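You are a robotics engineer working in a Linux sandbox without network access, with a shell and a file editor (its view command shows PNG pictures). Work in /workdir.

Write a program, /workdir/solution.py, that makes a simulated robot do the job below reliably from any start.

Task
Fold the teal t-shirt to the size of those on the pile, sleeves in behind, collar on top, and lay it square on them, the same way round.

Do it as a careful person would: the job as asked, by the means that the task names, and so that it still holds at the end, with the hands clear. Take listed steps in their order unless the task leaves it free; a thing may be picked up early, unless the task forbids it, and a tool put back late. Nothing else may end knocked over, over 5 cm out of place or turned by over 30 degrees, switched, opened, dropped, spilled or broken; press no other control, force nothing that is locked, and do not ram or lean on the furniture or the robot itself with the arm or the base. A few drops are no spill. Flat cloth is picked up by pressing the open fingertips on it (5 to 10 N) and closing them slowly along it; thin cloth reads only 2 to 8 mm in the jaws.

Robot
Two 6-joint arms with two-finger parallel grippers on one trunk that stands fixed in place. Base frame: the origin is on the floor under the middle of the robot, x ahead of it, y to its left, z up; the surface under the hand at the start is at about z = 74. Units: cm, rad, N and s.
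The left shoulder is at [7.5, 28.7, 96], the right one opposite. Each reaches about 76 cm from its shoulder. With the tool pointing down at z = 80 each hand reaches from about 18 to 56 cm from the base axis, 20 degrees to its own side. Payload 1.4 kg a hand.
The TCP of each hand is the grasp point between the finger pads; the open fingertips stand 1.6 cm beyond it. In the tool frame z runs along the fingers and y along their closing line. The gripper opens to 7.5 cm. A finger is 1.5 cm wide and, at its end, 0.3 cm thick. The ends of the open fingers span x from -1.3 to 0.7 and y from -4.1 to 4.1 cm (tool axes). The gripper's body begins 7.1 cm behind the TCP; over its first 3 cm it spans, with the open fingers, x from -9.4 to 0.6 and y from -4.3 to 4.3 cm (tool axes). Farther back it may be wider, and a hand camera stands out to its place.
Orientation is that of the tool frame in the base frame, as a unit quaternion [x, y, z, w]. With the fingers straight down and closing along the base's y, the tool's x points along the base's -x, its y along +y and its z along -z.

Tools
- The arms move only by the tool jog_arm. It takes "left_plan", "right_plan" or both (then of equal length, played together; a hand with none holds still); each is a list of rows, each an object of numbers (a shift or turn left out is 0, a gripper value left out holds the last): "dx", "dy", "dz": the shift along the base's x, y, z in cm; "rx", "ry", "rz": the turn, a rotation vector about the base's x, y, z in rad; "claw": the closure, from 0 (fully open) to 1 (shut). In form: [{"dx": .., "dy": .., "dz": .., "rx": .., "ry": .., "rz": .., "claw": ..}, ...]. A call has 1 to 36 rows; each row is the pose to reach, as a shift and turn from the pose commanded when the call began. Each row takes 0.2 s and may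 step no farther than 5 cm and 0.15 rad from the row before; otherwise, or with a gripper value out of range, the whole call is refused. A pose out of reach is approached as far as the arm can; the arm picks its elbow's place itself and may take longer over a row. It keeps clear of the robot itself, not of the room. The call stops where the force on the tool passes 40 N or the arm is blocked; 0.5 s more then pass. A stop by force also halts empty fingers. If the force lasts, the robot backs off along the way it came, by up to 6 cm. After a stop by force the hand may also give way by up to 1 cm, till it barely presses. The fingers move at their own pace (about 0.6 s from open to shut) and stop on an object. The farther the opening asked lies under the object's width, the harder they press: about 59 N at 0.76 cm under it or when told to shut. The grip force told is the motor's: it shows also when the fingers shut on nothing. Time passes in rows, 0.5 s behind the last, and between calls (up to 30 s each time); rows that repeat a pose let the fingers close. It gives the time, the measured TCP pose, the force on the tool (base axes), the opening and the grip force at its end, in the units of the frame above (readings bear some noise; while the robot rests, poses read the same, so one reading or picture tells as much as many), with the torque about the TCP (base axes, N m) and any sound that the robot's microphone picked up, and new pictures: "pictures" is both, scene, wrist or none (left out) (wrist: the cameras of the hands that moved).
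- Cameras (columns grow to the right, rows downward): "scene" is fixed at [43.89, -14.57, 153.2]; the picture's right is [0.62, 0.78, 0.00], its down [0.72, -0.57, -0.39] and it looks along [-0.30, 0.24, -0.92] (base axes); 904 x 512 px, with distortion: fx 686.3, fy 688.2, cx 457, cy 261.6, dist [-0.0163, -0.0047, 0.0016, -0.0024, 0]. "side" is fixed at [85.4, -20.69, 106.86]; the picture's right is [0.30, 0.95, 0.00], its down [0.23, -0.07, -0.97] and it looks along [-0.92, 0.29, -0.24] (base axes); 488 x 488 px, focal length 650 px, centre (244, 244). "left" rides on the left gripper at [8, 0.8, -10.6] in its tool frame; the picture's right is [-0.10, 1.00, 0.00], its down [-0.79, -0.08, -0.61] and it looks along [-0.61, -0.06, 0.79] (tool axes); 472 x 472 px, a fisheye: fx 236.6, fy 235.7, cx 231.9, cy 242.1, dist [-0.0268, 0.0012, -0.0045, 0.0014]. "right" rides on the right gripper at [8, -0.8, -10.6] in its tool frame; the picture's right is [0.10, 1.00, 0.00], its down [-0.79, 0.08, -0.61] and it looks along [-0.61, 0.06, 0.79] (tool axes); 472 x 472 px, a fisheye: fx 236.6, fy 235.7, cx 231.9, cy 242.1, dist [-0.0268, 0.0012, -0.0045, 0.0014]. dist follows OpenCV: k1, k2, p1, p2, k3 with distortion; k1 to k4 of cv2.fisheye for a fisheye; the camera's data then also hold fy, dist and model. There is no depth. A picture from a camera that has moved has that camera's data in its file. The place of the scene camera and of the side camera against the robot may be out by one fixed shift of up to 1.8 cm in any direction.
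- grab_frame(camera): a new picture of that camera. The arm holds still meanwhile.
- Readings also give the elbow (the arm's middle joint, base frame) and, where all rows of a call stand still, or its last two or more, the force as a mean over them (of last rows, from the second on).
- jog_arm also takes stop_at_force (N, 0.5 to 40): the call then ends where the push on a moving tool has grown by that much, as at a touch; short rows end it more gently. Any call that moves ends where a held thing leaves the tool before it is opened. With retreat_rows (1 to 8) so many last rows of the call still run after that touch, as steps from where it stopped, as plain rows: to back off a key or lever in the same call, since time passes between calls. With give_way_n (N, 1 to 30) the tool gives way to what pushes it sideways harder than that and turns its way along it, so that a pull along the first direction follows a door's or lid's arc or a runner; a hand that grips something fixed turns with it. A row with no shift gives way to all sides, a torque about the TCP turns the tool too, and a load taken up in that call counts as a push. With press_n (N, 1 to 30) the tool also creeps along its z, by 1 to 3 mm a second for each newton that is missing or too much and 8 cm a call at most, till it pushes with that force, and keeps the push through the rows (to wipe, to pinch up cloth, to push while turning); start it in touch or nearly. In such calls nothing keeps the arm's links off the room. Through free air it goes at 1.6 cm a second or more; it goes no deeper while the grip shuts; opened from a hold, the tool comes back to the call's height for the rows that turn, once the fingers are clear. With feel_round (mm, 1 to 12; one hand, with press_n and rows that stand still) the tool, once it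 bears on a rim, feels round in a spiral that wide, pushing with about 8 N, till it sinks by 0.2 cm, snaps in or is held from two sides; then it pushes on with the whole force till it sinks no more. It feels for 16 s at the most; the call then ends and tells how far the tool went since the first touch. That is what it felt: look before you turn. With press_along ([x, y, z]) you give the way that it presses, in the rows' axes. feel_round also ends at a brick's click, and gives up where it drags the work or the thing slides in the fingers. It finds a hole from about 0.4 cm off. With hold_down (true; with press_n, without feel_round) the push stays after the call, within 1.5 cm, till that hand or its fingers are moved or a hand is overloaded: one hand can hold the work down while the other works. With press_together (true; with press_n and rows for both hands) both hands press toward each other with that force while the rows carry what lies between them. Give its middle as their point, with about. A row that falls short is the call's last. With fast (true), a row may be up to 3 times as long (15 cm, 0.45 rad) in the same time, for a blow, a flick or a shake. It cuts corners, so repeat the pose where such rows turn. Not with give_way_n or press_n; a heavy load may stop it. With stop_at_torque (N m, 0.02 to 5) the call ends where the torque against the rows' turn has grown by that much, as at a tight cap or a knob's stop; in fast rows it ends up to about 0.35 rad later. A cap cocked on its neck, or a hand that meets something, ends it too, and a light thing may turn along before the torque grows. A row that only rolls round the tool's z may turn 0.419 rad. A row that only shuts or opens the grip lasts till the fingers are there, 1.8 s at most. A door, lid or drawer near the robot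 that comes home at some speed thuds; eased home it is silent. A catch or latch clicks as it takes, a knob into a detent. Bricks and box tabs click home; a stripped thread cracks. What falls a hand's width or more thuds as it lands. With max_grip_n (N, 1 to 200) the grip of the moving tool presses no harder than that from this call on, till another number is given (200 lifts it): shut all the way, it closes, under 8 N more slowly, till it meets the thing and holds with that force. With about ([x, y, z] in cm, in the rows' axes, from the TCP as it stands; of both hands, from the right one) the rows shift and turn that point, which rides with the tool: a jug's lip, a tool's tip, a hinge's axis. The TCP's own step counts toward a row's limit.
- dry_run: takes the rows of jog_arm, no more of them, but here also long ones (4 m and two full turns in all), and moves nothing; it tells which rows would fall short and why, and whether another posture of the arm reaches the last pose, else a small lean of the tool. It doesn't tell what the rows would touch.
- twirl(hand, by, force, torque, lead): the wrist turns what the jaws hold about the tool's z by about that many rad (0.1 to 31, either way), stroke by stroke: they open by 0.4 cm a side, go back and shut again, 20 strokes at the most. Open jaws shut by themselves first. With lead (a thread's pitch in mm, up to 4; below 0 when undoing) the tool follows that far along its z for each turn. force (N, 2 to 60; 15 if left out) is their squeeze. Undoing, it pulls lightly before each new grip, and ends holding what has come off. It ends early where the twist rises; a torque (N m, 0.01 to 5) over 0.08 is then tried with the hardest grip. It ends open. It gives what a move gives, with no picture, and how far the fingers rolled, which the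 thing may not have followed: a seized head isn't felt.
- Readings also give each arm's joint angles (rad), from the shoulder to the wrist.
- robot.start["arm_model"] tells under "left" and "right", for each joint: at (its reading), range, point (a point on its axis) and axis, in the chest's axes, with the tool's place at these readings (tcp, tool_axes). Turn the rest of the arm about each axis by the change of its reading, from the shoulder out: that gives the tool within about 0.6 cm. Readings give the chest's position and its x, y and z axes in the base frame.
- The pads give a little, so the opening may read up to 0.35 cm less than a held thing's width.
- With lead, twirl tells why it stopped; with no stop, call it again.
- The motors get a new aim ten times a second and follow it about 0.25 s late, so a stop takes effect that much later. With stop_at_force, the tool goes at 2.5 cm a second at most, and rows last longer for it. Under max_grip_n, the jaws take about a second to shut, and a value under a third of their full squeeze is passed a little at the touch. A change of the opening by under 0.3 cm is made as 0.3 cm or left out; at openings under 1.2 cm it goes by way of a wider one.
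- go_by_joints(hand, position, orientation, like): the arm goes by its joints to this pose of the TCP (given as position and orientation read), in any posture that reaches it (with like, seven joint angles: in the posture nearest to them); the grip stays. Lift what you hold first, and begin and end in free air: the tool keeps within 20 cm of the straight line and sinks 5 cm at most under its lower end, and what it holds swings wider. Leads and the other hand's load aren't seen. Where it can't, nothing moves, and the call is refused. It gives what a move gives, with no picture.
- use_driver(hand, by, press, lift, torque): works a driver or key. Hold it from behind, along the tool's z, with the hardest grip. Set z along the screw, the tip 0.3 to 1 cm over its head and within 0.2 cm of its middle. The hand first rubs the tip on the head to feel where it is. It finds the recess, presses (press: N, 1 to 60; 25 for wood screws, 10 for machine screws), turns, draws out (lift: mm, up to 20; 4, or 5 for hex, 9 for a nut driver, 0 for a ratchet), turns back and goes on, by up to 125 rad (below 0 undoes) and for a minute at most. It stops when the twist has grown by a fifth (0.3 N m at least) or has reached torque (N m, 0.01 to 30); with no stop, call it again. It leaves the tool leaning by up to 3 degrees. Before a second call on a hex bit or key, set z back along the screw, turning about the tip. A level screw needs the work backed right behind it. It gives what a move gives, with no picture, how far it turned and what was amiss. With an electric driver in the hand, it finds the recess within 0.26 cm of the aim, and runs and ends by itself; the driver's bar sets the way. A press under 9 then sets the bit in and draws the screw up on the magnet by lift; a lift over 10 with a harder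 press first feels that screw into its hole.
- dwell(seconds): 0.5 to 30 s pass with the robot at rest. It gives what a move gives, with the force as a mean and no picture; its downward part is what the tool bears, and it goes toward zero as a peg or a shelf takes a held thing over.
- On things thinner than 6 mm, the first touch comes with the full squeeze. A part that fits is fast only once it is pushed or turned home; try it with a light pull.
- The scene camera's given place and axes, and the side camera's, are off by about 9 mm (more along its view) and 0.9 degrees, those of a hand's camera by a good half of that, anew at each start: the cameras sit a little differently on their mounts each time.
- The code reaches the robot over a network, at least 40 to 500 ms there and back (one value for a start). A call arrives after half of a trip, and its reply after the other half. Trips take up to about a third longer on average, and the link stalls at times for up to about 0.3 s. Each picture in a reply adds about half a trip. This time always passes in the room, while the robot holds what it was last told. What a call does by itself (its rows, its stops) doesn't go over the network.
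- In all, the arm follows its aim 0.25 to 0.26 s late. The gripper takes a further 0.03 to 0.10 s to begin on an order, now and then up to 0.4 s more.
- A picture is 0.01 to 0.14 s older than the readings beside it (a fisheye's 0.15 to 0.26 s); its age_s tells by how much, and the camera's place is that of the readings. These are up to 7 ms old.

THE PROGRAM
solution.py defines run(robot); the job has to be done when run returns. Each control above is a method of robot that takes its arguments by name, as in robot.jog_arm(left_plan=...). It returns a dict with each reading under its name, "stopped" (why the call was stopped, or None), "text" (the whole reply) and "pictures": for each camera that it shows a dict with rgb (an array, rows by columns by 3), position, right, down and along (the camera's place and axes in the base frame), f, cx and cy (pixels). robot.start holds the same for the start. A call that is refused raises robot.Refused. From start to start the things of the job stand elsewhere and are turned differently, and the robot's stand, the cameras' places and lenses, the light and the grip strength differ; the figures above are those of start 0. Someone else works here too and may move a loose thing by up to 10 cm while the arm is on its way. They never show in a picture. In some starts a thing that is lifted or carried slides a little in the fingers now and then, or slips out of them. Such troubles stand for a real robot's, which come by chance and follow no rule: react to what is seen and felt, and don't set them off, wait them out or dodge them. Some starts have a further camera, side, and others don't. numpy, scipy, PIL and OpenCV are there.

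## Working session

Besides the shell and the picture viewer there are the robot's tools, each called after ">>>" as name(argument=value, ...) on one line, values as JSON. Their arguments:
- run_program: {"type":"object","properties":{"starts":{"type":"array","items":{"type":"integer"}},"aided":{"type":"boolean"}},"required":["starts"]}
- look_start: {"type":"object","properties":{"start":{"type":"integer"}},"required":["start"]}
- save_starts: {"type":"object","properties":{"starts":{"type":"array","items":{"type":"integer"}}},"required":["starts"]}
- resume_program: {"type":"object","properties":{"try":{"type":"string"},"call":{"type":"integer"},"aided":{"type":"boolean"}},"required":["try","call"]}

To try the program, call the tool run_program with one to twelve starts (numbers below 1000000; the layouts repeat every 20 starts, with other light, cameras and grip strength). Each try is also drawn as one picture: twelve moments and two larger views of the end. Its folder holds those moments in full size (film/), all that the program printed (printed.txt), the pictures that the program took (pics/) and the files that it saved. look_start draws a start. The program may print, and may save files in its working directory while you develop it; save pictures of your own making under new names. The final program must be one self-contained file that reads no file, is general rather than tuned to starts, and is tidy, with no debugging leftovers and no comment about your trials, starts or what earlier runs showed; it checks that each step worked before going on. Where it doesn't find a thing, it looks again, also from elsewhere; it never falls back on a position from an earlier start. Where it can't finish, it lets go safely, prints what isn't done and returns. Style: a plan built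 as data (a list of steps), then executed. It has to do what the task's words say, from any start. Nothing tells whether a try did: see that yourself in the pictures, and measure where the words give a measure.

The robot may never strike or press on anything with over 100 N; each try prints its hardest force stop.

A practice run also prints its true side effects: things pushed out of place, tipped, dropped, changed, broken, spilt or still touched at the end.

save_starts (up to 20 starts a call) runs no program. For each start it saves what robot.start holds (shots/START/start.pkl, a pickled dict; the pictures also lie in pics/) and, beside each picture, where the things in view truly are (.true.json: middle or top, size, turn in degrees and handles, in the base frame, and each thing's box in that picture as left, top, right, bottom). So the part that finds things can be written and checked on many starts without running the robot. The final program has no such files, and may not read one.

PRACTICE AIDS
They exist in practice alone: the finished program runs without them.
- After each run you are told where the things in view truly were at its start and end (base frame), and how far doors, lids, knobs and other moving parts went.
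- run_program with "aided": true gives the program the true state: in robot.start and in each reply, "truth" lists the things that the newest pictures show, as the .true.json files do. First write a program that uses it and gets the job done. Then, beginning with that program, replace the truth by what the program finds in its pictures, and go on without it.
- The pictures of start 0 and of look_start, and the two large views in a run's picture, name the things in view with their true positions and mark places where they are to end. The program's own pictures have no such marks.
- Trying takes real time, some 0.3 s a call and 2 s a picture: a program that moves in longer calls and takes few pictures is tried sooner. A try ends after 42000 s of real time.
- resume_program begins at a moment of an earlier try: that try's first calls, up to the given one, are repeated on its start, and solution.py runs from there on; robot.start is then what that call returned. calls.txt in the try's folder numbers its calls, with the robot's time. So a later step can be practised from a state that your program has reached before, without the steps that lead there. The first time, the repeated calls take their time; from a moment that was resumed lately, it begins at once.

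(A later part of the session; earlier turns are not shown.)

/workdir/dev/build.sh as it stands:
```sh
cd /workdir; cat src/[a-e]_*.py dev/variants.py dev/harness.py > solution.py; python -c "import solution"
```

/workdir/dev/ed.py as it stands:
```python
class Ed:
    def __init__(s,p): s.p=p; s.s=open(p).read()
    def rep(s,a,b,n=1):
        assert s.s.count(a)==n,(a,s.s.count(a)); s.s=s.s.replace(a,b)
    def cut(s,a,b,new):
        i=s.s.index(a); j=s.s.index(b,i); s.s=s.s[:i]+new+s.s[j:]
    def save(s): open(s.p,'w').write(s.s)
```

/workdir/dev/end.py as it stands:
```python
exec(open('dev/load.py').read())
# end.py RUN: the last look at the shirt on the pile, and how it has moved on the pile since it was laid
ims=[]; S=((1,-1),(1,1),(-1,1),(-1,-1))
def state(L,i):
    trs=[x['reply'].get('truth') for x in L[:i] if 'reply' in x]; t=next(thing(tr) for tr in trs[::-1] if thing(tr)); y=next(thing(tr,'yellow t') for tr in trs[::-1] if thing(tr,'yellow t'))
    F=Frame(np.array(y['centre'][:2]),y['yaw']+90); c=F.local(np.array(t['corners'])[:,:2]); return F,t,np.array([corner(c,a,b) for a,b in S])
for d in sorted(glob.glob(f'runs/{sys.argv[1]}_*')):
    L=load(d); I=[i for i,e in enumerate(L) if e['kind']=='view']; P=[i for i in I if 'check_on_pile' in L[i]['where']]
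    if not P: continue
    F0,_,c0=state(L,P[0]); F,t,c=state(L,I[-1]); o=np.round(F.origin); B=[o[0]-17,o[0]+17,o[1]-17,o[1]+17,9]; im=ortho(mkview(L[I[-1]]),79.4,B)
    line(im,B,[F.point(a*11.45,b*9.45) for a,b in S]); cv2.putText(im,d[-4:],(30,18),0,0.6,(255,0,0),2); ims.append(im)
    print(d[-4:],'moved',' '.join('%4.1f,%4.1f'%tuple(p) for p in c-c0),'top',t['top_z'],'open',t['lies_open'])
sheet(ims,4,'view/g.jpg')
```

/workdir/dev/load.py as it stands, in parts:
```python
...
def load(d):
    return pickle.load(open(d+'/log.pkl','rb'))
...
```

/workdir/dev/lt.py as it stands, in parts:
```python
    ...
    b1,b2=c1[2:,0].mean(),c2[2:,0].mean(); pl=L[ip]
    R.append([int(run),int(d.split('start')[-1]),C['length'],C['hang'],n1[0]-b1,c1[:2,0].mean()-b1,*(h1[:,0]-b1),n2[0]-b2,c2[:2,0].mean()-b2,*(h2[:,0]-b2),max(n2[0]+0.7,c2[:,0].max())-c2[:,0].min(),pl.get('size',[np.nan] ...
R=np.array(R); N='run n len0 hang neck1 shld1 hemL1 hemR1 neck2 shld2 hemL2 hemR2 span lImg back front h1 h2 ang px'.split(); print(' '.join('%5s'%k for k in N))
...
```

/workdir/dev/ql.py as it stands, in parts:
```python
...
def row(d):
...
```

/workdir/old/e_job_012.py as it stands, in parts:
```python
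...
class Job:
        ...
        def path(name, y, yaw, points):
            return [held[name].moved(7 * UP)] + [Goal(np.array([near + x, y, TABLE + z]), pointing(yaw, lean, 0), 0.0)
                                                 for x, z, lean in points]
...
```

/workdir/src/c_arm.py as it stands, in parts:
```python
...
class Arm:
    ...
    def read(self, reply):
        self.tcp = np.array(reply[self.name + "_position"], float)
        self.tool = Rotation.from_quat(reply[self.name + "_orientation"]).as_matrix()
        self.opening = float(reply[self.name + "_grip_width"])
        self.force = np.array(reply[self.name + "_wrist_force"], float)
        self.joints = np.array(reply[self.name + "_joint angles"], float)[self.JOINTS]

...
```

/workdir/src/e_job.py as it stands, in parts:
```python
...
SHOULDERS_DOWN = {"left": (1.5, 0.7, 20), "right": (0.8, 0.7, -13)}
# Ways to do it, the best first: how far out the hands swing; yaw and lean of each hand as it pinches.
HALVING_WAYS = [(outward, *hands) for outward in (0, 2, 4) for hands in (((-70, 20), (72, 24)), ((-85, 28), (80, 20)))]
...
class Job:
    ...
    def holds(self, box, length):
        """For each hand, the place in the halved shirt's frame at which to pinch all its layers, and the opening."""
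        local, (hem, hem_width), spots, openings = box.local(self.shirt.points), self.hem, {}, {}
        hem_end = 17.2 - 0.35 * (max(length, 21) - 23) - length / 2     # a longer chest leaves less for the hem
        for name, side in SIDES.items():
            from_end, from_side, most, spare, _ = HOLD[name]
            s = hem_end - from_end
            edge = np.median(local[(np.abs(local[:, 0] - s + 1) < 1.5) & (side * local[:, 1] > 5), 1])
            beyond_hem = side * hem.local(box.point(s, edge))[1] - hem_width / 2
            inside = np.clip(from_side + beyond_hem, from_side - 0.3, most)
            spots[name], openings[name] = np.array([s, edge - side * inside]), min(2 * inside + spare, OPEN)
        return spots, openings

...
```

```bash
cd /workdir; sed -i "s/C\['hang'\]/C.get('hang',np.nan)/" dev/lt.py; python dev/lt.py 033 034 035 036 037 038 039 041 044 2>&1 | grep -v -i warn; python - <<'E'
import pickle,numpy as np
np.set_printoptions(precision=2,suppress=True,linewidth=200)
R,N=pickle.load(open('/tmp/lt.pkl','rb')); R=R[R[:,0]>=37]; R=R[~np.isnan(R).any(1)]; print(len(R))
for y in ('neck2','span','lImg','back','front','hemL2','hemR2'):
    Y=R[:,N.index(y)]
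    print(y,'mean %.1f sd %.1f'%(Y.mean(),Y.std()),' '.join('%s %.2f'%(k,np.corrcoef(R[:,N.index(k)],Y)[0,1]) for k in ('len0','hang','neck1','hemL1','hemR1','h1','h2','ang','px')), 'slope len0 %.2f'%np.polyfit(R[:,2],Y,1)[0])
E
```

```text
  r=R[R[:,0]==run]; print('%5d %5d'%(run,len(r)),' '.join('%5.1f'%v for v in np.nanmean(r[:,2:],0)))
  run     n  len0  hang neck1 shld1 hemL1 hemR1 neck2 shld2 hemL2 hemR2  span  lImg  back front    h1    h2   ang    px
   33    12  23.5   nan  23.0  22.3  16.3  16.0  20.4  20.2  15.0  14.3  22.2   nan   1.7  -0.8   3.7   4.3  10.5  38.0
   34    12  23.7   nan  23.1  22.3  16.2  15.6  20.7  20.1  14.2  14.3  22.3   nan   1.6  -0.6   3.7   4.4  17.2  40.9
   35    12  23.4  15.3  22.7  22.1  16.5  15.8  20.4  19.7  14.7  14.0  21.7   nan   1.9  -0.6   3.7   4.2  12.2  40.0
   36    12  23.6  15.2  22.9  22.2  16.5  15.7  21.6  21.0  13.0  14.8  23.0   nan   0.0  -1.3   3.8   4.6  14.6  40.5
   37    12  23.1  15.3  22.5  21.7  17.0  16.1  21.2  20.3  14.2  14.9  22.4   nan   1.2  -0.5   3.8   4.3  14.7  40.7
   38    12  23.1  15.3  22.4  21.7  16.8  15.8  21.0  20.1  15.2  14.3  22.2  21.6   1.7  -0.2   3.8   4.4  15.3  40.4
   39    12  23.1  15.4  22.2  21.7  16.7  15.9  20.8  20.3  15.2  14.3  22.2  21.8   1.5  -0.6   3.6   4.5  13.8  39.6
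   41     9  22.8  15.5  22.3  21.7  17.0  16.2  21.0  20.2  15.3  14.8  22.1  21.2   1.7  -0.2   3.8   4.3  14.3  40.6
   44    12  22.9  15.4  22.2  21.7  16.8  15.9  20.7  20.3  15.3  14.1  22.1  21.3   1.7  -0.6   3.9   4.5  11.1  38.8
sd            0.5   0.2   0.7   0.6   0.7   0.6   1.2   1.0   2.6   1.2   1.1   0.5   1.0   0.9   0.3   0.4   8.2   4.2
min          22.0  14.9  20.8  20.1  14.6  14.4  16.7  18.1  -1.3  10.7  19.8  20.2  -4.7  -4.5   3.1   3.6  -2.0  31.1
max          24.6  15.8  24.3  23.6  18.2  17.3  26.5  25.9  17.5  19.1  28.3  22.6   3.0   0.6   4.8   5.8  32.0  50.2
45
neck2 mean 20.9 sd 0.7 len0 0.27 hang -0.27 neck1 0.53 hemL1 -0.04 hemR1 -0.09 h1 -0.33 h2 -0.26 ang 0.22 px 0.29 slope len0 0.41
span mean 22.2 sd 0.8 len0 0.34 hang -0.34 neck1 0.55 hemL1 -0.09 hemR1 -0.18 h1 -0.21 h2 -0.15 ang 0.09 px 0.12 slope len0 0.57
lImg mean 21.5 sd 0.5 len0 0.46 hang -0.46 neck1 0.44 hemL1 -0.34 hemR1 -0.13 h1 -0.27 h2 0.16 ang 0.35 px 0.22 slope len0 0.51
back mean 1.6 sd 0.4 len0 -0.08 hang 0.08 neck1 -0.31 hemL1 0.12 hemR1 -0.19 h1 0.29 h2 0.01 ang -0.09 px -0.12 slope len0 -0.08
front mean -0.4 sd 0.7 len0 0.23 hang -0.23 neck1 0.35 hemL1 0.03 hemR1 -0.22 h1 -0.16 h2 -0.27 ang 0.17 px 0.23 slope len0 0.33
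hemL2 mean 15.2 sd 0.8 len0 -0.54 hang 0.54 neck1 -0.43 hemL1 0.79 hemR1 0.42 h1 -0.20 h2 -0.39 ang 0.07 px 0.12 slope len0 -0.91
hemR2 mean 14.3 sd 1.0 len0 -0.52 hang 0.52 neck1 -0.24 hemL1 0.14 hemR1 0.68 h1 -0.20 h2 -0.42 ang 0.23 px 0.28 slope len0 -1.22
```

```bash
cd /workdir; ls runs/044_start7752 runs/044_start7752/film; python - <<'E'
import cv2,glob,numpy as np
for d in ('runs/044_start7752',):
    for f in sorted(glob.glob(d+'/film/*')): print(f,cv2.imread(f).shape if f.endswith('png') or f.endswith('jpg') else '')
E
cat dev/p20.py; cat dev/zr.py
```

```text
runs/044_start7752:
calls.txt
film
film.png
log.pkl
log.txt
pics
printed.txt
solution.py

runs/044_start7752/film:
00_0s.png
01_12s.png
02_23s.png
03_39s.png
04_52s.png
05_66s.png
06_87s.png
07_99s.png
08_117s.png
09_134s.png
10_149s.png
11_164s.png
runs/044_start7752/film/00_0s.png (400, 640, 3)
runs/044_start7752/film/01_12s.png (400, 640, 3)
runs/044_start7752/film/02_23s.png (400, 640, 3)
runs/044_start7752/film/03_39s.png (400, 640, 3)
runs/044_start7752/film/04_52s.png (400, 640, 3)
runs/044_start7752/film/05_66s.png (400, 640, 3)
runs/044_start7752/film/06_87s.png (400, 640, 3)
runs/044_start7752/film/07_99s.png (400, 640, 3)
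runs/044_start7752/film/08_117s.png (400, 640, 3)
runs/044_start7752/film/09_134s.png (400, 640, 3)
runs/044_start7752/film/10_149s.png (400, 640, 3)
runs/044_start7752/film/11_164s.png (400, 640, 3)
exec(open('dev/load.py').read())
exec(open('dev/ql.py').read().split("if __name__")[0].split('\n',1)[1])
import subprocess; subprocess.run(['python','dev/p18.py',*sys.argv[1:]],capture_output=True); P,names=pickle.load(open('/tmp/p18.pkl','rb'))
R=[]
for run in sys.argv[1:]:
  for d in sorted(glob.glob(f'runs/{run}_*')):
    r=row(d)
    if not r: continue
    n,q,x=r; L=load(d); ic=next(i for i,e in enumerate(L) if e.get('tag')=='carry'); c=L[ic]; box=Frame(np.array(c['box'][0]),c['box'][1])
    v=[e for e in L[:ic] if e['kind']=='view' and 'check_halved' in e['where']][-1]; o=find_shirt(*mkview(v).from_above(75.5),99); loc=box.local(o.points)
    sp=np.array(c['spots']['left']); sr=np.array(c['spots']['right'])
    edge=lambda s,side: np.median(loc[(np.abs(loc[:,0]-s)<1.5)&(side*loc[:,1]>5),1])
    a,b=[P[(P[:,1]==n)&(P[:,2]==j)][0] for j in (0,1)]
    t=next(thing(x['reply'].get('truth')) for x in L[:ic][::-1] if 'reply' in x and thing(x['reply'].get('truth'))); ct=box.local(np.array(t['corners'])[:,:2])
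    R.append([n,sp[1]-edge(sp[0]-1,-1),a[6],a[3],a[4],a[5],a[15],edge(sr[0]-1,1)-sr[1],b[6],b[15],sr[1]-sp[1],sp[0]-corner(ct,-1,-1)[0],sr[0]-corner(ct,-1,1)[0],box.angle-90,x['ang'],q['rough'],q['waist'],q['LR'],q['fill']*100,q['worst'],a[16]])
R=np.array(R); N='n inL opL hemIn topIn down wL inR opR wR span hangL hangR boxang ang rough waist LR fill worst drop'.split(); print(' '.join('%5s'%k[:5] for k in N))
for r in R[np.argsort(R[:,1]+R[:,2]/2)]: print('%5d'%r[0],' '.join('%5.1f'%v for v in r[1:]))
R=R[R[:,-1]<4]; C=np.corrcoef(R.T)
for j in range(15,20): print('%5s'%N[j],' '.join('%5.1f'%v for v in C[j,1:15]))
exec(open('dev/load.py').read())
# zr.py H cam:idx,cam:idx cols starts...: film frames, one strip per start ('spy' = last view)
H=int(sys.argv[1]); want=[w.split(':') for w in sys.argv[2].split(',')]; ims=[]
for d in sorted(sum((glob.glob('runs/'+a) for a in sys.argv[4:]),[]),key=lambda d:int(d.split('start')[-1])):
    if not os.path.exists(d+'/log.pkl'): continue
    L=load(d); E=[e for e in L if e['kind']=='jog_arm' and e['reply'].get('pictures') and 'spy' not in e['where']]
    if not any('look_at_packet' in e['where'] for e in L): continue
    for c,i in want:
        if c=='spy': P=[e['data']['rgb'] for e in L if e['kind']=='view' and 'spy' in e['where']]; rgb=P[int(i)] if P else None
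        else: rgb=E[int(i)]['reply']['pictures'][c]['rgb'] if int(i)<len(E) else None
        if rgb is None: ims.append(np.zeros((H,H,3),np.uint8)); continue
        im=np.uint8((rgb[...,::-1]/255.)**0.75*255)
        m=tealness(cv2.blur(rgb,(5,5)))>1.5; r,q=np.nonzero(m); h=min(im.shape[:2]) if c=='scene' else 200 if c=='spy' else 330
        x=int(np.clip((np.median(q) if len(q) else 0)-h/2,0,im.shape[1]-h)); y=int(np.clip((np.median(r) if len(r) else 0)-h/2,0,im.shape[0]-h)); im=np.ascontiguousarray(im[y:y+h,x:x+h][::-1,::-1] if c!='scene' else im[y:y+h,x:x+h])
        im=cv2.resize(im,(H,H),interpolation=cv2.INTER_AREA if H<h else cv2.INTER_CUBIC); cv2.putText(im,f"{d.split('start')[-1]} {i} {c}",(3,14),0,0.5,(0,255,255),1); ims.append(im)
sheet(ims,int(sys.argv[3]),'view/s.jpg')
```

View /workdir/runs/044_start7752/film.png

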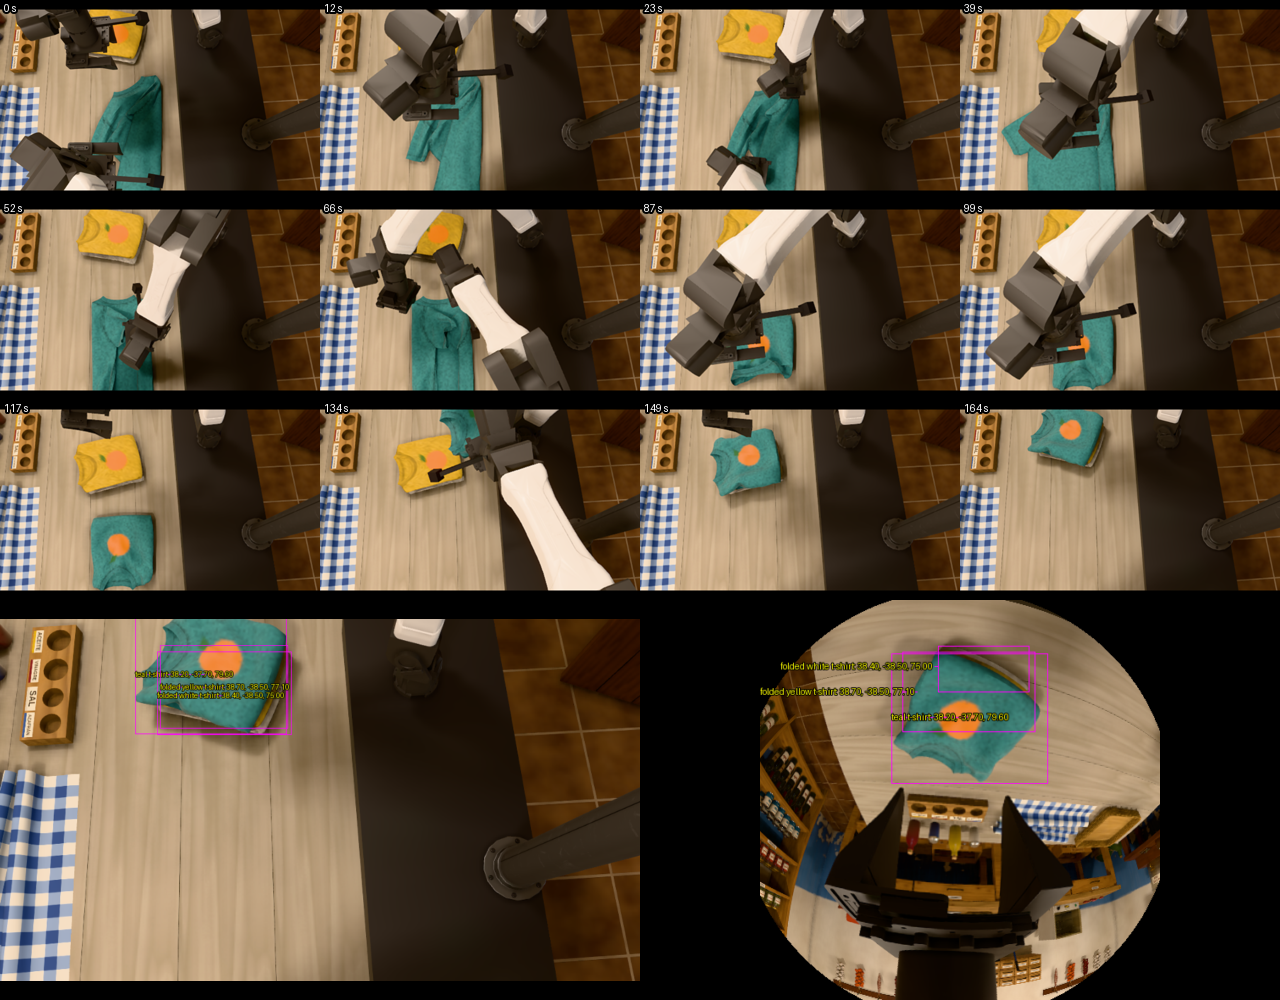

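```bash
cd /workdir; cat > dev/bl.py <<'E'
exec(open('dev/ql.py').read().split("if __name__")[0])
# bl.py RUNS: quality by layout
R=[]
for run in sys.argv[1:]:
    for d in sorted(glob.glob(f'runs/{run}_*')):
        if os.path.exists(d+'/log.pkl') and (r:=row(d)): R.append(r)
K=('rough','fill','l','w','waist','h','worst','nks','nkt','ms','mt','shear','turn')
print('lay  n    px   ang',' '.join('%5s'%k for k in K),'| minfill')
G={}
for n,q,x in R: G.setdefault(n%20,[]).append([x['px'],x['ang']]+[q[k]*(100 if k=='fill' else 1) for k in K])
for k in sorted(G,key=lambda k:np.mean(G[k],0)[0]): print('%3d %2d'%(k,len(G[k])),' '.join('%5.1f'%v for v in np.nanmean(G[k],0)),'|',np.array(G[k])[:,3].round())
E
python dev/bl.py 037 038 039 041 044; grep -h "# handy\|# carry\|# chosen" runs/044_start7787/log.txt | cut -c1-330
```

```text
lay  n    px   ang rough  fill     l     w waist     h worst   nks   nkt    ms    mt shear  turn | minfill
  7  4  31.4   2.5   4.1  91.2  21.0  19.3   2.3   4.8   2.1  -1.4   0.7   0.2   0.3   2.6   2.1 | [95. 92. 95. 83.]
  5  3  36.0  -2.0   3.7  93.4  20.9  19.0   2.3   4.7   2.4  -0.9   0.8  -0.2  -0.3  -1.6  -2.0 | [94. 94. 92.]
  1  1  36.0   7.0   3.4  92.8  20.8  19.8   2.5   3.9   1.9  -0.8  -0.8  -0.2  -1.0   0.1   1.1 | [93.]
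 16  6  36.6   5.7   7.1  92.1  21.5  19.0   2.9   4.6   2.8   0.3   0.5   0.6   0.0   3.5   0.5 | [87. 91. 95. 94. 95. 91.]
 17  3  37.1  11.7   3.1  94.3  21.0  19.1   2.2   4.5   2.1  -0.1  -0.0   0.3   0.0   2.9   1.7 | [93. 94. 96.]
  4  3  37.2   7.3   3.2  94.6  20.7  19.7   1.5   4.3   3.0  -0.5   0.1   0.2  -0.5  -0.5  -3.5 | [94. 94. 95.]
 12  4  39.2   9.2   3.1  94.9  20.6  19.2   2.0   4.4   2.1  -0.6   0.3   0.2  -0.2   0.3  -1.3 | [95. 96. 93. 95.]
  8  2  39.7  12.0   4.5  93.3  21.0  18.5   2.0   4.3   2.9   0.1  -0.5   0.3  -0.7   1.4  -2.0 | [94. 92.]
 15  3  39.9  11.0   3.6  93.5  20.5  19.4   2.2   4.2   2.2  -0.8   0.2   0.2  -0.3  -0.7  -1.3 | [96. 94. 90.]
  2  1  40.4  17.0   4.4  94.2  21.0  19.2   2.1   4.2   1.9   0.1   0.1   0.5  -0.7   1.1   2.0 | [94.]
 14  3  40.6  20.7   3.7  94.5  21.1  19.7   1.8   4.5   2.0  -0.2  -0.5   0.1  -0.6   2.6   0.6 | [95. 95. 94.]
 18  2  41.0  17.5   6.0  91.4  21.0  18.8   2.9   4.6   3.0  -1.2   0.3  -0.1   0.0  -1.6  -4.5 | [88. 95.]
 10  3  41.3  20.3   2.8  94.0  21.1  19.8   1.8   4.3   2.1  -0.2   0.9   0.2   0.3   1.1  -0.7 | [95. 93. 95.]
 19  4  41.5  20.0   3.5  93.2  20.7  19.9   2.2   4.4   2.9  -0.3   0.0   0.6   0.0   2.6   1.2 | [95. 90. 93. 95.]
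  6  3  43.1  19.7   3.4  95.2  21.0  19.3   1.8   4.2   2.1  -0.6   0.8  -0.1  -0.0   1.2  -1.6 | [96. 94. 95.]
 13  1  43.6  21.0   2.9  94.5  21.5  19.4   1.8   4.5   1.9  -0.2   0.1  -0.1  -0.1   2.0   1.3 | [95.]
  0  3  45.0  21.7   4.3  95.0  21.0  19.3   1.3   4.2   2.1   0.1   0.2   0.4  -0.2   1.5   0.8 | [96. 93. 95.]
  9  3  45.1  23.0   4.5  93.6  20.7  19.4   2.4   4.5   2.1  -0.7  -0.0   0.2   0.1   3.8   2.1 | [96. 93. 92.]
 11  3  45.5  23.3   2.7  95.5  21.0  19.4   0.9   3.8   1.9  -0.3   0.1   0.0   0.1   2.4   0.8 | [95. 97. 95.]
  3  2  49.0  26.0   2.6  93.2  21.0  19.5   2.4   4.3   2.1  -0.4   0.3  -0.0   0.4   2.4   2.7 | [93. 93.]
  # chosen {'choice': [2, 0, 2.3]}
  # chosen {'choice': [0, [-70, 20], [72, 24]]}
  # handy {'now': [[32.23, -40.6], 20.03], 'bad': 14.9, 'end': [[32.23, -30.6], 0.03], 'then': 3.7}
  # chosen {'choice': [[[32.23, -30.6], 0.03], 4, 3.0]}
  # handy {'now': [[30.62, -31.48], 1.86], 'bad': 5.11, 'end': [[30.56, -29.48], 1.86], 'then': 5.15}
  # carry {'place': [[34.78, -31.4], -5.62], 'hang': 15.3, 'openings': {'left': 6.54, 'right': 6.7}, 'box': [[34.2, 2.45], 83.0], 'length': 23.29, 'width': 19.84, 'spots': {'left': [3.75, -7.3], 'right': [3.55, 6.24]}, 'pile': [[30.62, -31.48], 1.86]}
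  # chosen {'choice': [0, 0, -82, 29, 0.4, [-160, 28], [-15, 24]]}
  # handy {'now': [[30.61, -31.43], 1.86], 'bad': 11.13, 'end': [[32.15, -40.29], 17.86], 'then': 0.53}
  # chosen {'choice': [[[32.15, -40.29], 17.86], 4, 3.0]}
  # handy {'now': [[31.5, -39.24], 12.86], 'bad': 2.26, 'end': [[32.08, -41.15], 20.86], 'then': 0.66}
```

```bash
cd /workdir; mkdir -p old/src044; cp src/*.py old/src044/; python - <<'E'
exec(open('dev/ed.py').read())
e=Ed('src/e_job.py')
e.rep('''        hem_end = 17.2 - 0.35 * (max(length, 21) - 23) - length / 2     # a longer chest leaves less for the hem
''','''        hem_end = HEM_PART - 0.35 * max(length - CHEST_PART, -2) - length / 2   # a longer chest leaves less for the hem
''')
e.rep('''# Ways to do it, the best first: how far out''','''CHEST_PART, HEM_PART = 23.0, 17.2       # how long the two layers of the halved shirt then usually are
# Ways to do it, the best first: how far out''')
e.save()
E
cat > dev/variants.py <<'E'
V = dict(film=())
def variant(number):
    k = number // 20 % 12
    e = 1.6 if k % 2 == 0 else 2.8
    return dict(E=e, SHOULDERS_DOWN={"left": (1.5 + e, 0.7, 20), "right": (0.8 + e, 0.7, -13)}, CHEST_PART=23 + e / 2, HEM_PART=17.2 - e / 2,
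                AIM_OFF=np.array([(0.1, 0), (0, 0.03), (-7.7, 0.12)]))
E
sh dev/build.sh; python dev/fake.py 4 10 2>&1 | tail -4; python -c "print(7920//20%12)"
```

```text
Not done: lay the shirt square on the pile (it has not the pile's size).
.0, 0.0]}

0
```

>>> run_program(starts=[7927,7945,7976,7992,8003,8031,8048,8078,8081,8102,8133,8159], aided=true)

```text
start 7927: the program ran to its end; ended at 175 s after 86 calls; force stops 0; side effects: none; picture: runs/045_start7927/film.png
truly, at the start (base frame, cm): teal t-shirt middle [30.7, -2.2, 75.2], its own corners (two of the hem, then the upper outer ends) [[36.2, 15.5, 75.1], [32.0, 12.2, 74.2], [44.5, 3.9, 74.9], [33.3, -11.6, 74.6]], the middle of its top edge [34.0, -19.6, 74.2], 47% lying open; folded yellow t-shirt middle [32.5, -40.8, 77.1], turned -71.0 degrees; folded white t-shirt middle [32.3, -40.3, 75.0], turned -74.0 degrees; checked napkin middle [68.9, -0.5, 75.3], its own corners [[83.1, 14.2, 74.0], [57.3, 17.0, 74.0], [58.0, -17.0, 74.0], [74.2, -18.6, 74.0]], 65% lying open
truly, at the end (base frame, cm): teal t-shirt middle [30.9, -41.4, 79.9], its own corners (two of the hem, then the upper outer ends) [[33.3, -35.8, 79.3], [34.6, -43.5, 78.9], [36.6, -47.0, 80.7], [33.0, -36.8, 79.5]], the middle of its top edge [38.2, -39.6, 78.3], 26% lying open; folded yellow t-shirt middle [32.9, -40.2, 77.1], turned -74.0 degrees; folded white t-shirt middle [32.7, -40.0, 75.0], turned -74.0 degrees; bread basket middle [69.0, 34.0, 76.0], turned 90.0 degrees
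Not done: lay the shirt square on the pile (its edges are off the pile's).

start 7945: the program ran to its end; ended at 122 s after 67 calls; force stops 0; side effects: none; picture: runs/045_start7945/film.png
truly, at the start (base frame, cm): teal t-shirt middle [36.2, 10.5, 75.2], its own corners (two of the hem, then the upper outer ends) [[44.6, 27.1, 75.1], [39.9, 24.5, 74.2], [50.9, 14.2, 74.8], [37.2, 0.8, 74.6]], the middle of its top edge [36.6, -7.2, 74.2], 47% lying open; folded yellow t-shirt middle [36.0, -27.8, 77.1], turned -92.0 degrees; folded white t-shirt middle [35.9, -27.7, 75.0], turned -95.0 degrees
truly, at the end (base frame, cm): teal t-shirt middle [34.5, -27.2, 80.0], its own corners (two of the hem, then the upper outer ends) [[38.3, -23.6, 79.1], [37.8, -29.3, 79.2], [37.6, -26.3, 78.7], [37.0, -26.6, 79.7]], the middle of its top edge [39.8, -29.3, 78.3], 25% lying open; folded yellow t-shirt middle [36.0, -27.8, 77.1], turned -92.0 degrees; folded white t-shirt middle [35.9, -27.7, 75.0], turned -95.0 degrees
Not done: lay the shirt square on the pile (it is not square).

start 7976: the program ran to its end; ended at 164 s after 79 calls; force stops 0; side effects: none; picture: runs/045_start7976/film.png
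truly, at the start (base frame, cm): teal t-shirt middle [31.4, 3.2, 75.2], its own corners (two of the hem, then the upper outer ends) [[38.2, 20.4, 75.1], [33.8, 17.5, 74.2], [45.7, 8.2, 74.8], [33.2, -6.4, 74.6]], the middle of its top edge [33.4, -14.4, 74.2], 47% lying open; folded yellow t-shirt middle [38.2, -41.2, 77.1], turned -76.0 degrees; folded white t-shirt middle [38.0, -40.3, 75.0], turned -78.0 degrees; wooden cruet stand middle [63.6, -34.0, 75.3], turned 90.0 degrees; checked napkin middle [68.9, -0.5, 75.3], its own corners [[83.1, 14.2, 74.0], [57.3, 17.0, 74.0], [58.0, -17.0, 74.0], [74.2, -18.6, 74.0]], 65% lying open; white salt pot middle [76.0, -24.0, 77.3], turned 90.0 degrees
truly, at the end (base frame, cm): teal t-shirt middle [37.3, -40.5, 79.6], its own corners (two of the hem, then the upper outer ends) [[41.4, -34.4, 79.2], [42.7, -41.7, 79.1], [43.8, -44.3, 79.7], [40.2, -40.7, 80.0]], the middle of its top edge [49.5, -39.1, 78.3], 29% lying open; folded yellow t-shirt middle [38.5, -39.4, 77.1], turned -79.0 degrees; folded white t-shirt middle [38.5, -38.9, 75.0], turned -80.0 degrees; bread basket middle [69.0, 34.0, 76.0], turned 90.0 degrees; wooden cruet stand middle [63.6, -34.0, 75.3], turned 90.0 degrees
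The shirt lies folded on the pile.

start 7992: the program ran to its end; ended at 190 s after 81 calls; force stops 0; side effects: none; picture: runs/045_start7992/film.png
truly, at the start (base frame, cm): teal t-shirt middle [30.5, -2.2, 75.2], its own corners (two of the hem, then the upper outer ends) [[37.9, 14.8, 75.1], [33.4, 12.0, 74.2], [44.9, 2.4, 74.9], [32.0, -11.8, 74.6]], the middle of its top edge [31.9, -19.9, 74.2], 47% lying open; folded yellow t-shirt middle [38.1, -39.6, 77.1], turned -104.0 degrees; folded white t-shirt middle [38.0, -39.4, 75.0], turned -106.0 degrees; wooden cruet stand middle [68.6, -39.0, 75.3], turned 90.0 degrees
truly, at the end (base frame, cm): teal t-shirt middle [36.8, -38.7, 79.8], its own corners (two of the hem, then the upper outer ends) [[42.9, -35.5, 79.0], [39.7, -43.6, 79.1], [42.6, -36.9, 78.6], [39.6, -40.2, 79.2]], the middle of its top edge [44.8, -43.3, 78.3], 27% lying open; folded yellow t-shirt middle [38.4, -38.0, 77.1], turned -107.0 degrees; folded white t-shirt middle [38.2, -38.2, 75.0], turned -108.0 degrees
Not done: lay the shirt square on the pile (it is not square).

start 8003: the program ran to its end; ended at 158 s after 77 calls; force stops 0; side effects: none; picture: runs/045_start8003/film.png
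truly, at the start (base frame, cm): teal t-shirt middle [42.8, 2.5, 75.2], its own corners (two of the hem, then the upper outer ends) [[45.0, 20.9, 75.1], [41.5, 16.9, 74.2], [55.3, 11.0, 74.8], [47.0, -6.3, 74.6]], the middle of its top edge [49.2, -14.0, 74.2], 46% lying open; folded yellow t-shirt middle [48.0, -37.9, 77.1], turned -122.0 degrees; folded white t-shirt middle [47.8, -37.1, 75.0], turned -124.0 degrees
truly, at the end (base frame, cm): teal t-shirt middle [44.7, -36.9, 79.5], its own corners (two of the hem, then the upper outer ends) [[52.4, -35.2, 79.2], [47.3, -41.6, 79.0], [51.2, -37.9, 78.6], [46.2, -38.5, 79.3]], the middle of its top edge [55.4, -43.1, 78.3], 32% lying open; folded yellow t-shirt middle [46.8, -37.2, 77.1], turned -124.0 degrees; folded white t-shirt middle [47.0, -35.6, 75.0], turned -113.0 degrees; wooden cruet stand middle [73.6, -34.0, 75.3], turned 90.0 degrees
The shirt lies folded on the pile.

start 8031: the program ran to its end; ended at 172 s after 75 calls; force stops 0; side effects: none; picture: runs/045_start8031/film.png
truly, at the start (base frame, cm): teal t-shirt middle [36.6, -11.9, 75.2], its own corners (two of the hem, then the upper outer ends) [[40.3, 6.3, 75.1], [36.5, 2.6, 74.2], [49.8, -4.5, 74.9], [40.1, -21.0, 74.6]], the middle of its top edge [41.6, -28.9, 74.2], 47% lying open; folded yellow t-shirt middle [50.4, -49.9, 77.1], turned -87.0 degrees; folded white t-shirt middle [50.5, -49.5, 75.0], turned -89.0 degrees
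truly, at the end (base frame, cm): teal t-shirt middle [49.1, -48.5, 79.6], its own corners (two of the hem, then the upper outer ends) [[54.8, -43.1, 78.9], [53.7, -53.0, 79.3], [54.9, -46.7, 78.5], [51.4, -47.6, 79.6]], the middle of its top edge [59.6, -48.5, 78.3], 30% lying open; folded yellow t-shirt middle [50.6, -48.1, 77.1], turned -90.0 degrees; folded white t-shirt middle [50.7, -48.1, 75.0], turned -91.0 degrees
Not done: lay the shirt square on the pile (it is not square).

start 8048: the program ran to its end; ended at 144 s after 74 calls; force stops 0; side effects: none; picture: runs/045_start8048/film.png
truly, at the start (base frame, cm): teal t-shirt middle [42.7, -8.5, 75.2], its own corners (two of the hem, then the upper outer ends) [[49.6, 8.7, 75.1], [45.2, 5.8, 74.2], [57.0, -3.6, 74.8], [44.5, -18.1, 74.6]], the middle of its top edge [44.6, -26.1, 74.2], 47% lying open; folded yellow t-shirt middle [38.4, -49.8, 77.1], turned -105.0 degrees; folded white t-shirt middle [38.2, -49.6, 75.0], turned -107.0 degrees
truly, at the end (base frame, cm): teal t-shirt middle [36.8, -47.5, 79.6], its own corners (two of the hem, then the upper outer ends) [[43.0, -44.8, 79.0], [39.4, -54.3, 79.1], [40.0, -51.5, 79.5], [39.1, -50.3, 80.0]], the middle of its top edge [44.3, -50.0, 78.3], 27% lying open; folded yellow t-shirt middle [38.5, -48.0, 77.1], turned -108.0 degrees; folded white t-shirt middle [38.1, -48.1, 75.0], turned -109.0 degrees
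The shirt lies folded on the pile.

start 8078: the program ran to its end; ended at 150 s after 72 calls; force stops 0; side effects: none; picture: runs/045_start8078/film.png
truly, at the start (base frame, cm): teal t-shirt middle [46.9, 3.5, 75.2], its own corners (two of the hem, then the upper outer ends) [[50.9, 21.6, 75.1], [47.0, 18.0, 74.2], [60.2, 10.7, 74.8], [50.2, -5.7, 74.6]], the middle of its top edge [51.6, -13.6, 74.2], 47% lying open; folded yellow t-shirt middle [41.9, -34.5, 77.1], turned -84.0 degrees; folded white t-shirt middle [41.9, -33.8, 75.0], turned -86.0 degrees
truly, at the end (base frame, cm): teal t-shirt middle [39.9, -33.0, 79.5], its own corners (two of the hem, then the upper outer ends) [[45.2, -29.5, 79.0], [43.9, -39.0, 78.9], [45.2, -26.7, 78.7], [42.4, -32.9, 79.3]], the middle of its top edge [48.1, -33.1, 78.3], 28% lying open; folded yellow t-shirt middle [41.6, -32.9, 77.1], turned -88.0 degrees; folded white t-shirt middle [41.6, -32.6, 75.0], turned -88.0 degrees
The shirt lies folded on the pile.

start 8081: the program ran to its end; ended at 142 s after 78 calls; force stops 0; side effects: none; picture: runs/045_start8081/film.png
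truly, at the start (base frame, cm): teal t-shirt middle [35.4, 1.2, 75.2], its own corners (two of the hem, then the upper outer ends) [[38.2, 19.5, 75.1], [34.6, 15.7, 74.2], [48.2, 9.2, 74.9], [39.3, -7.7, 74.6]], the middle of its top edge [41.2, -15.5, 74.2], 47% lying open; folded yellow t-shirt middle [37.7, -45.8, 77.1], turned -79.0 degrees; folded white t-shirt middle [37.7, -44.8, 75.0], turned -81.0 degrees
truly, at the end (base frame, cm): teal t-shirt middle [36.0, -45.5, 79.9], its own corners (two of the hem, then the upper outer ends) [[40.0, -40.2, 79.6], [40.8, -48.7, 79.3], [40.6, -41.9, 78.7], [38.6, -46.5, 80.0]], the middle of its top edge [44.5, -45.7, 78.3], 27% lying open; folded yellow t-shirt middle [37.5, -44.9, 77.1], turned -85.0 degrees; folded white t-shirt middle [37.6, -44.6, 75.0], turned -85.0 degrees
The shirt lies folded on the pile.

start 8102: the program ran to its end; ended at 168 s after 78 calls; force stops 0; side effects: none; picture: runs/045_start8102/film.png
truly, at the start (base frame, cm): teal t-shirt middle [46.5, -1.5, 75.2], its own corners (two of the hem, then the upper outer ends) [[50.9, 16.5, 75.1], [46.9, 13.0, 74.2], [59.9, 5.4, 74.8], [49.7, -10.7, 74.6]], the middle of its top edge [50.9, -18.7, 74.2], 47% lying open; folded yellow t-shirt middle [42.2, -40.6, 77.1], turned -84.0 degrees; folded white t-shirt middle [42.2, -39.9, 75.0], turned -87.0 degrees
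truly, at the end (base frame, cm): teal t-shirt middle [39.8, -40.6, 79.6], its own corners (two of the hem, then the upper outer ends) [[44.0, -35.2, 79.0], [44.2, -45.1, 79.2], [45.6, -38.4, 78.3], [44.2, -40.6, 79.5]], the middle of its top edge [47.6, -40.4, 78.8], 29% lying open; folded yellow t-shirt middle [41.8, -39.9, 77.1], turned -86.0 degrees; folded white t-shirt middle [42.0, -39.4, 75.0], turned -85.0 degrees
Not done: lay the shirt square on the pile (it is not square).

start 8133: the program ran to its end; ended at 180 s after 77 calls; force stops 0; side effects: none; picture: runs/045_start8133/film.png
truly, at the start (base frame, cm): teal t-shirt middle [47.9, -3.9, 75.2], its own corners (two of the hem, then the upper outer ends) [[57.4, 12.0, 75.1], [52.6, 9.8, 74.2], [62.8, -1.2, 74.9], [48.2, -13.7, 74.6]], the middle of its top edge [47.0, -21.6, 74.2], 47% lying open; folded yellow t-shirt middle [45.6, -40.3, 77.1], turned -91.0 degrees; folded white t-shirt middle [45.4, -40.1, 75.0], turned -93.0 degrees
truly, at the end (base frame, cm): teal t-shirt middle [44.2, -39.3, 79.7], its own corners (two of the hem, then the upper outer ends) [[48.9, -33.8, 79.3], [49.5, -43.3, 79.4], [49.0, -35.7, 78.6], [46.6, -40.1, 79.1]], the middle of its top edge [56.7, -40.0, 78.3], 30% lying open; folded yellow t-shirt middle [45.7, -38.8, 77.1], turned -90.0 degrees; folded white t-shirt middle [45.5, -38.8, 75.0], turned -91.0 degrees
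The shirt lies folded on the pile.

start 8159: the program ran to its end; ended at 176 s after 75 calls; force stops 0; side effects: none; picture: runs/045_start8159/film.png
truly, at the start (base frame, cm): teal t-shirt middle [36.5, 5.4, 75.2], its own corners (two of the hem, then the upper outer ends) [[45.9, 21.4, 75.1], [41.1, 19.2, 74.2], [51.4, 8.2, 74.8], [36.9, -4.4, 74.6]], the middle of its top edge [35.7, -12.3, 74.2], 47% lying open; folded yellow t-shirt middle [40.2, -39.7, 77.1], turned -112.0 degrees; folded white t-shirt middle [40.0, -38.9, 75.0], turned -114.0 degrees
truly, at the end (base frame, cm): teal t-shirt middle [38.8, -38.7, 79.7], its own corners (two of the hem, then the upper outer ends) [[44.2, -35.6, 79.1], [41.0, -45.3, 79.3], [44.9, -37.0, 78.4], [41.1, -41.3, 79.2]], the middle of its top edge [43.5, -42.7, 78.3], 27% lying open; folded yellow t-shirt middle [40.7, -39.0, 77.1], turned -115.0 degrees; folded white t-shirt middle [40.3, -38.5, 75.0], turned -118.0 degrees; wooden cruet stand middle [68.6, -34.0, 75.3], turned 90.0 degrees
The shirt lies folded on the pile.
```

```bash
cd /workdir; python dev/ql.py 045 | head -15; python dev/lt.py 045 2>&1 | head -2; python - <<'E'
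import pickle,numpy as np
R,N=pickle.load(open('/tmp/lt.pkl','rb'))
for r in R: print('%5d %5d'%tuple(r[:2]),' '.join('%5.1f'%v for v in r[2:]))
E
python dev/end.py 045 >/dev/null
```

```text
      rough  fill     l     w waist rough     h worst   nks   nkt    ms    mt shear  turn   len    wf    LR |     E CHEST HEM_P   ang    px  len0
7927    5.4  0.95  20.4  19.4   1.7   2.4   5.3   5.6  -6.2   1.0  -2.7   0.6   1.3  -2.7  18.3  17.7   0.5 |   1.6  23.8  16.4   2.0  31.4  24.4
7945    5.0  0.86  19.8  19.8   4.8   4.3   4.9   4.9  -7.6   1.4  -1.2  -0.5   1.1   2.5  17.3  20.0  -2.0 |   2.8  24.4  15.8  -2.0  36.0  24.1
7976    3.2  0.94  21.1  18.8   2.6   3.0   4.3   2.2  -0.7   1.6  -0.5   0.9   2.8   3.5  20.8  19.3  -0.3 |   1.6  23.8  16.4   5.0  36.6  23.5
7992    5.4  0.88  21.5  18.9   3.4   2.9   4.7   2.8  -3.8   3.1  -0.1   0.9   2.3   1.7  19.9  18.0  -3.5 |   2.8  24.4  15.8  11.0  38.9  24.2
8003    3.2  0.93  22.0  19.8   2.0   3.3   4.1   2.9  -1.2   0.1  -0.8   0.6   4.9   5.0  20.7  20.5  -0.9 |   1.6  23.8  16.4  21.0  49.4  23.5
8031    4.5  0.88  21.6  20.7   2.9   3.2   4.2   3.0  -2.5   0.4  -1.2   0.2   2.0  -2.5  19.5  19.8  -2.0 |   2.8  24.4  15.8  26.0  45.0  24.2
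8048    3.7  0.93  21.5  18.6   1.2   2.7   4.5   3.7  -5.3   0.1  -1.3  -0.4   1.5  -4.8  20.4  15.7   1.1 |   1.6  23.8  16.4  14.0  39.1  24.5
8078    4.3  0.92  21.0  19.5   1.6   2.6   4.7   4.1  -4.9   0.4  -1.5  -0.0   6.5  -3.8  19.7  18.0   1.4 |   2.8  24.4  15.8  19.0  41.2  24.3
8081    3.8  0.90  20.9  18.8   2.8   2.1   5.4   4.0  -4.6   1.4  -0.7   0.3   5.3   7.7  20.0  17.7  -2.1 |   1.6  23.8  16.4   4.0  35.7  23.5
8102    6.6  0.86  21.4  20.3   5.5   2.9   4.5   3.9  -5.7   0.9  -1.0  -0.3   5.3   1.0  20.2  18.4  -5.4 |   2.8  24.4  15.8  12.0  40.5  24.3
8133    3.9  0.94  21.8  18.9   2.2   3.9   4.5   2.5  -0.6   1.2  -0.3   0.6   2.3   5.0  20.5  19.2  -0.6 |   1.6  23.8  16.4  21.0  43.2  23.7
8159    3.5  0.95  20.5  19.8   0.8   2.3   5.0   4.4  -7.4   2.2  -2.2   0.7   2.7   0.2  18.7  18.9   0.4 |   2.8  24.4  15.8  18.0  42.0  24.9
mean    4.4   0.9  21.1  19.4   2.6   3.0   4.7   3.7  -4.2   1.2  -1.1   0.3   3.2   1.1  19.7  18.6  -1.1
sd      1.0   0.0   0.6   0.6   1.3   0.6   0.4   1.0   2.4   0.8   0.7   0.5   1.8   3.8   1.0   1.2   1.9
  run     n  len0  hang neck1 shld1 hemL1 hemR1 neck2 shld2 hemL2 hemR2  span  lImg  back front    h1    h2   ang    px
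   45    12  24.1  14.3  23.7  23.0  15.8  15.2  18.2  19.7  14.0  13.6  21.3  21.8   0.5  -4.2   3.7   4.7  12.6  39.9
   45  7927  24.4  14.4  24.2  24.2  15.1  14.6  17.1  18.3  13.5  12.5  19.2  21.0  -0.4  -6.2   3.5   5.3   2.0  31.4
   45  7945  24.1  14.1  23.2  22.4  14.7  14.3  13.8  17.3  12.1  11.8  18.3  20.9   1.5  -7.6   4.1   4.9  -2.0  36.0
   45  7976  23.5  14.7  23.4  22.5  16.4  15.8  21.7  20.8  14.7  14.6  22.9  21.8   0.6  -0.7   3.5   4.3   5.0  36.6
   45  7992  24.2  14.1  23.2  22.5  15.6  14.9  17.7  19.9  13.6  13.0  21.7  22.4   1.4  -3.8   3.9   4.7  11.0  38.9
   45  8003  23.5  14.7  23.3  22.7  16.7  15.2  21.4  20.7  14.5  14.0  22.7  22.4   0.3  -1.2   3.9   4.1  21.0  49.4
   45  8031  24.2  14.1  23.9  23.0  16.2  15.3  19.9  19.5  15.3  14.0  21.5  22.5   0.5  -2.5   3.1   4.2  26.0  45.0
   45  8048  24.5  14.3  24.6  23.9  16.1  15.4  17.7  20.4  14.8  14.3  22.0  22.1  -0.1  -5.3   3.7   4.5  14.0  39.1
   45  8078  24.3  14.0  23.7  23.2  16.1  14.3  17.8  19.7  15.0  13.4  20.9  22.0   0.1  -4.9   3.4   4.7  19.0  41.2
   45  8081  23.5  14.7  23.5  22.6  16.1  15.8  17.5  20.0  13.6  13.6  22.5  20.8   0.7  -4.6   3.7   5.4   4.0  35.7
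   45  8102  24.3  14.0  23.7  22.9  15.2  15.1  16.9  20.2  13.6  13.2  22.9  21.4   0.3  -5.7   3.2   4.5  12.0  40.5
   45  8133  23.7  14.6  23.0  22.2  16.1  15.3  21.4  20.5  13.6  14.3  22.8  22.6   0.9  -0.6   3.7   4.5  21.0  43.2
   45  8159  24.9  13.8  24.7  24.0  15.2  15.7  15.6  18.7  13.3  14.3  18.9  21.2  -0.1  -7.4   4.2   5.0  18.0  42.0
```

View /workdir/view/g.jpg

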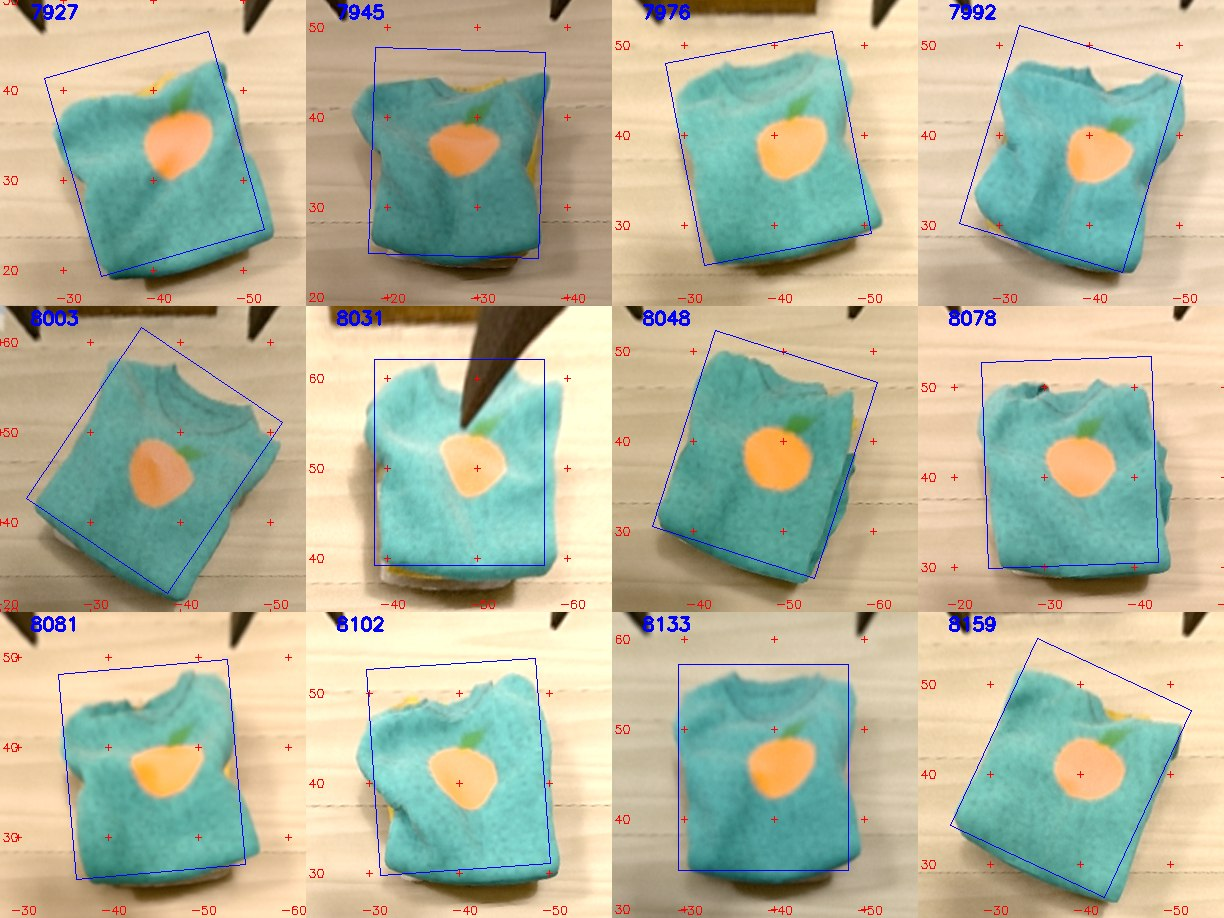

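```bash
cd /workdir; python - <<'E'
exec(open('dev/load.py').read())
for d in sorted(glob.glob('runs/03[3-9]_*')):
    sz=os.path.getsize(d+'/log.pkl')
    L=load(d); E=[e for e in L if e['kind']=='jog_arm' and e['reply'].get('pictures') and 'carry_over' in e['where']]
    if E: print(d[5:],len(E),list(E[0]['reply']['pictures']),end=' | ')
E
ls runs/044_start7752/pics | head -30; ls shots | head -3; for d in runs/04[45]_*; do ls $d/pics | grep -c side; done | tr '\n' ' '
```

```text
035_start6000 6 ['scene', 'right', 'left'] | 035_start6021 6 ['scene', 'right', 'left'] | 035_start6042 6 ['scene', 'right', 'left'] | 035_start6064 6 ['scene', 'right', 'left'] | 035_start6085 6 ['scene', 'right', 'left'] | 035_start6106 6 ['scene', 'right', 'left'] | 035_start6128 6 ['scene', 'right', 'left'] | 035_start6149 6 ['scene', 'right', 'left'] | 035_start6170 6 ['scene', 'right', 'left'] | 035_start6192 6 ['scene', 'right', 'left'] | 035_start6215 6 ['scene', 'right', 'left'] | 035_start6237 6 ['scene', 'right', 'left'] | 036_start6243 6 ['scene', 'right', 'left'] | 036_start6267 6 ['scene', 'right', 'left'] | 036_start6291 6 ['scene', 'right', 'left'] | 036_start6313 6 ['scene', 'right', 'left'] | 036_start6334 6 ['scene', 'right', 'left'] | 036_start6356 6 ['scene', 'right', 'left'] | 036_start6378 6 ['scene', 'right', 'left'] | 036_start6399 6 ['scene', 'right', 'left'] | 036_start6401 6 ['scene', 'right', 'left'] | 036_start6422 6 ['scene', 'right', 'left'] | 036_start6448 6 ['scene', 'right', 'left'] | 036_start6472 6 ['scene', 'right', 'left'] | 037_start6480 6 ['scene', 'right', 'left'] | 037_start6504 6 ['scene', 'right', 'left'] | 037_start6525 6 ['scene', 'right', 'left'] | 037_start6546 6 ['scene', 'right', 'left'] | 037_start6569 6 ['scene', 'right', 'left'] | 037_start6590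 6 ['scene', 'right', 'left'] | 037_start6615 6 ['scene', 'right', 'left'] | 037_start6637 6 ['scene', 'right', 'left'] | 037_start6651 6 ['scene', 'right', 'left'] | 037_start6674 6 ['scene', 'right', 'left'] | 037_start6696 6 ['scene', 'right', 'left'] | 037_start6719 6 ['scene', 'right', 'left'] | 000_left.json
000_left.png
000_right.json
000_right.png
000_scene.json
000_scene.png
000_side.json
000_side.png
002_right.json
002_right.png
005_right.json
005_right.png
007_right.json
007_right.png
009_right.json
009_right.png
012_right.json
012_right.png
013_left.json
013_left.png
018_left.json
018_left.png
019_right.json
019_right.png
030_right.json
030_right.png
032_left.json
032_left.png
033_right.json
033_right.png
0
1
10
2 2 2 2 2 2 2 2 2 2 2 2 2 2 2 2 2 2 2 2 2 2 2 2 
```

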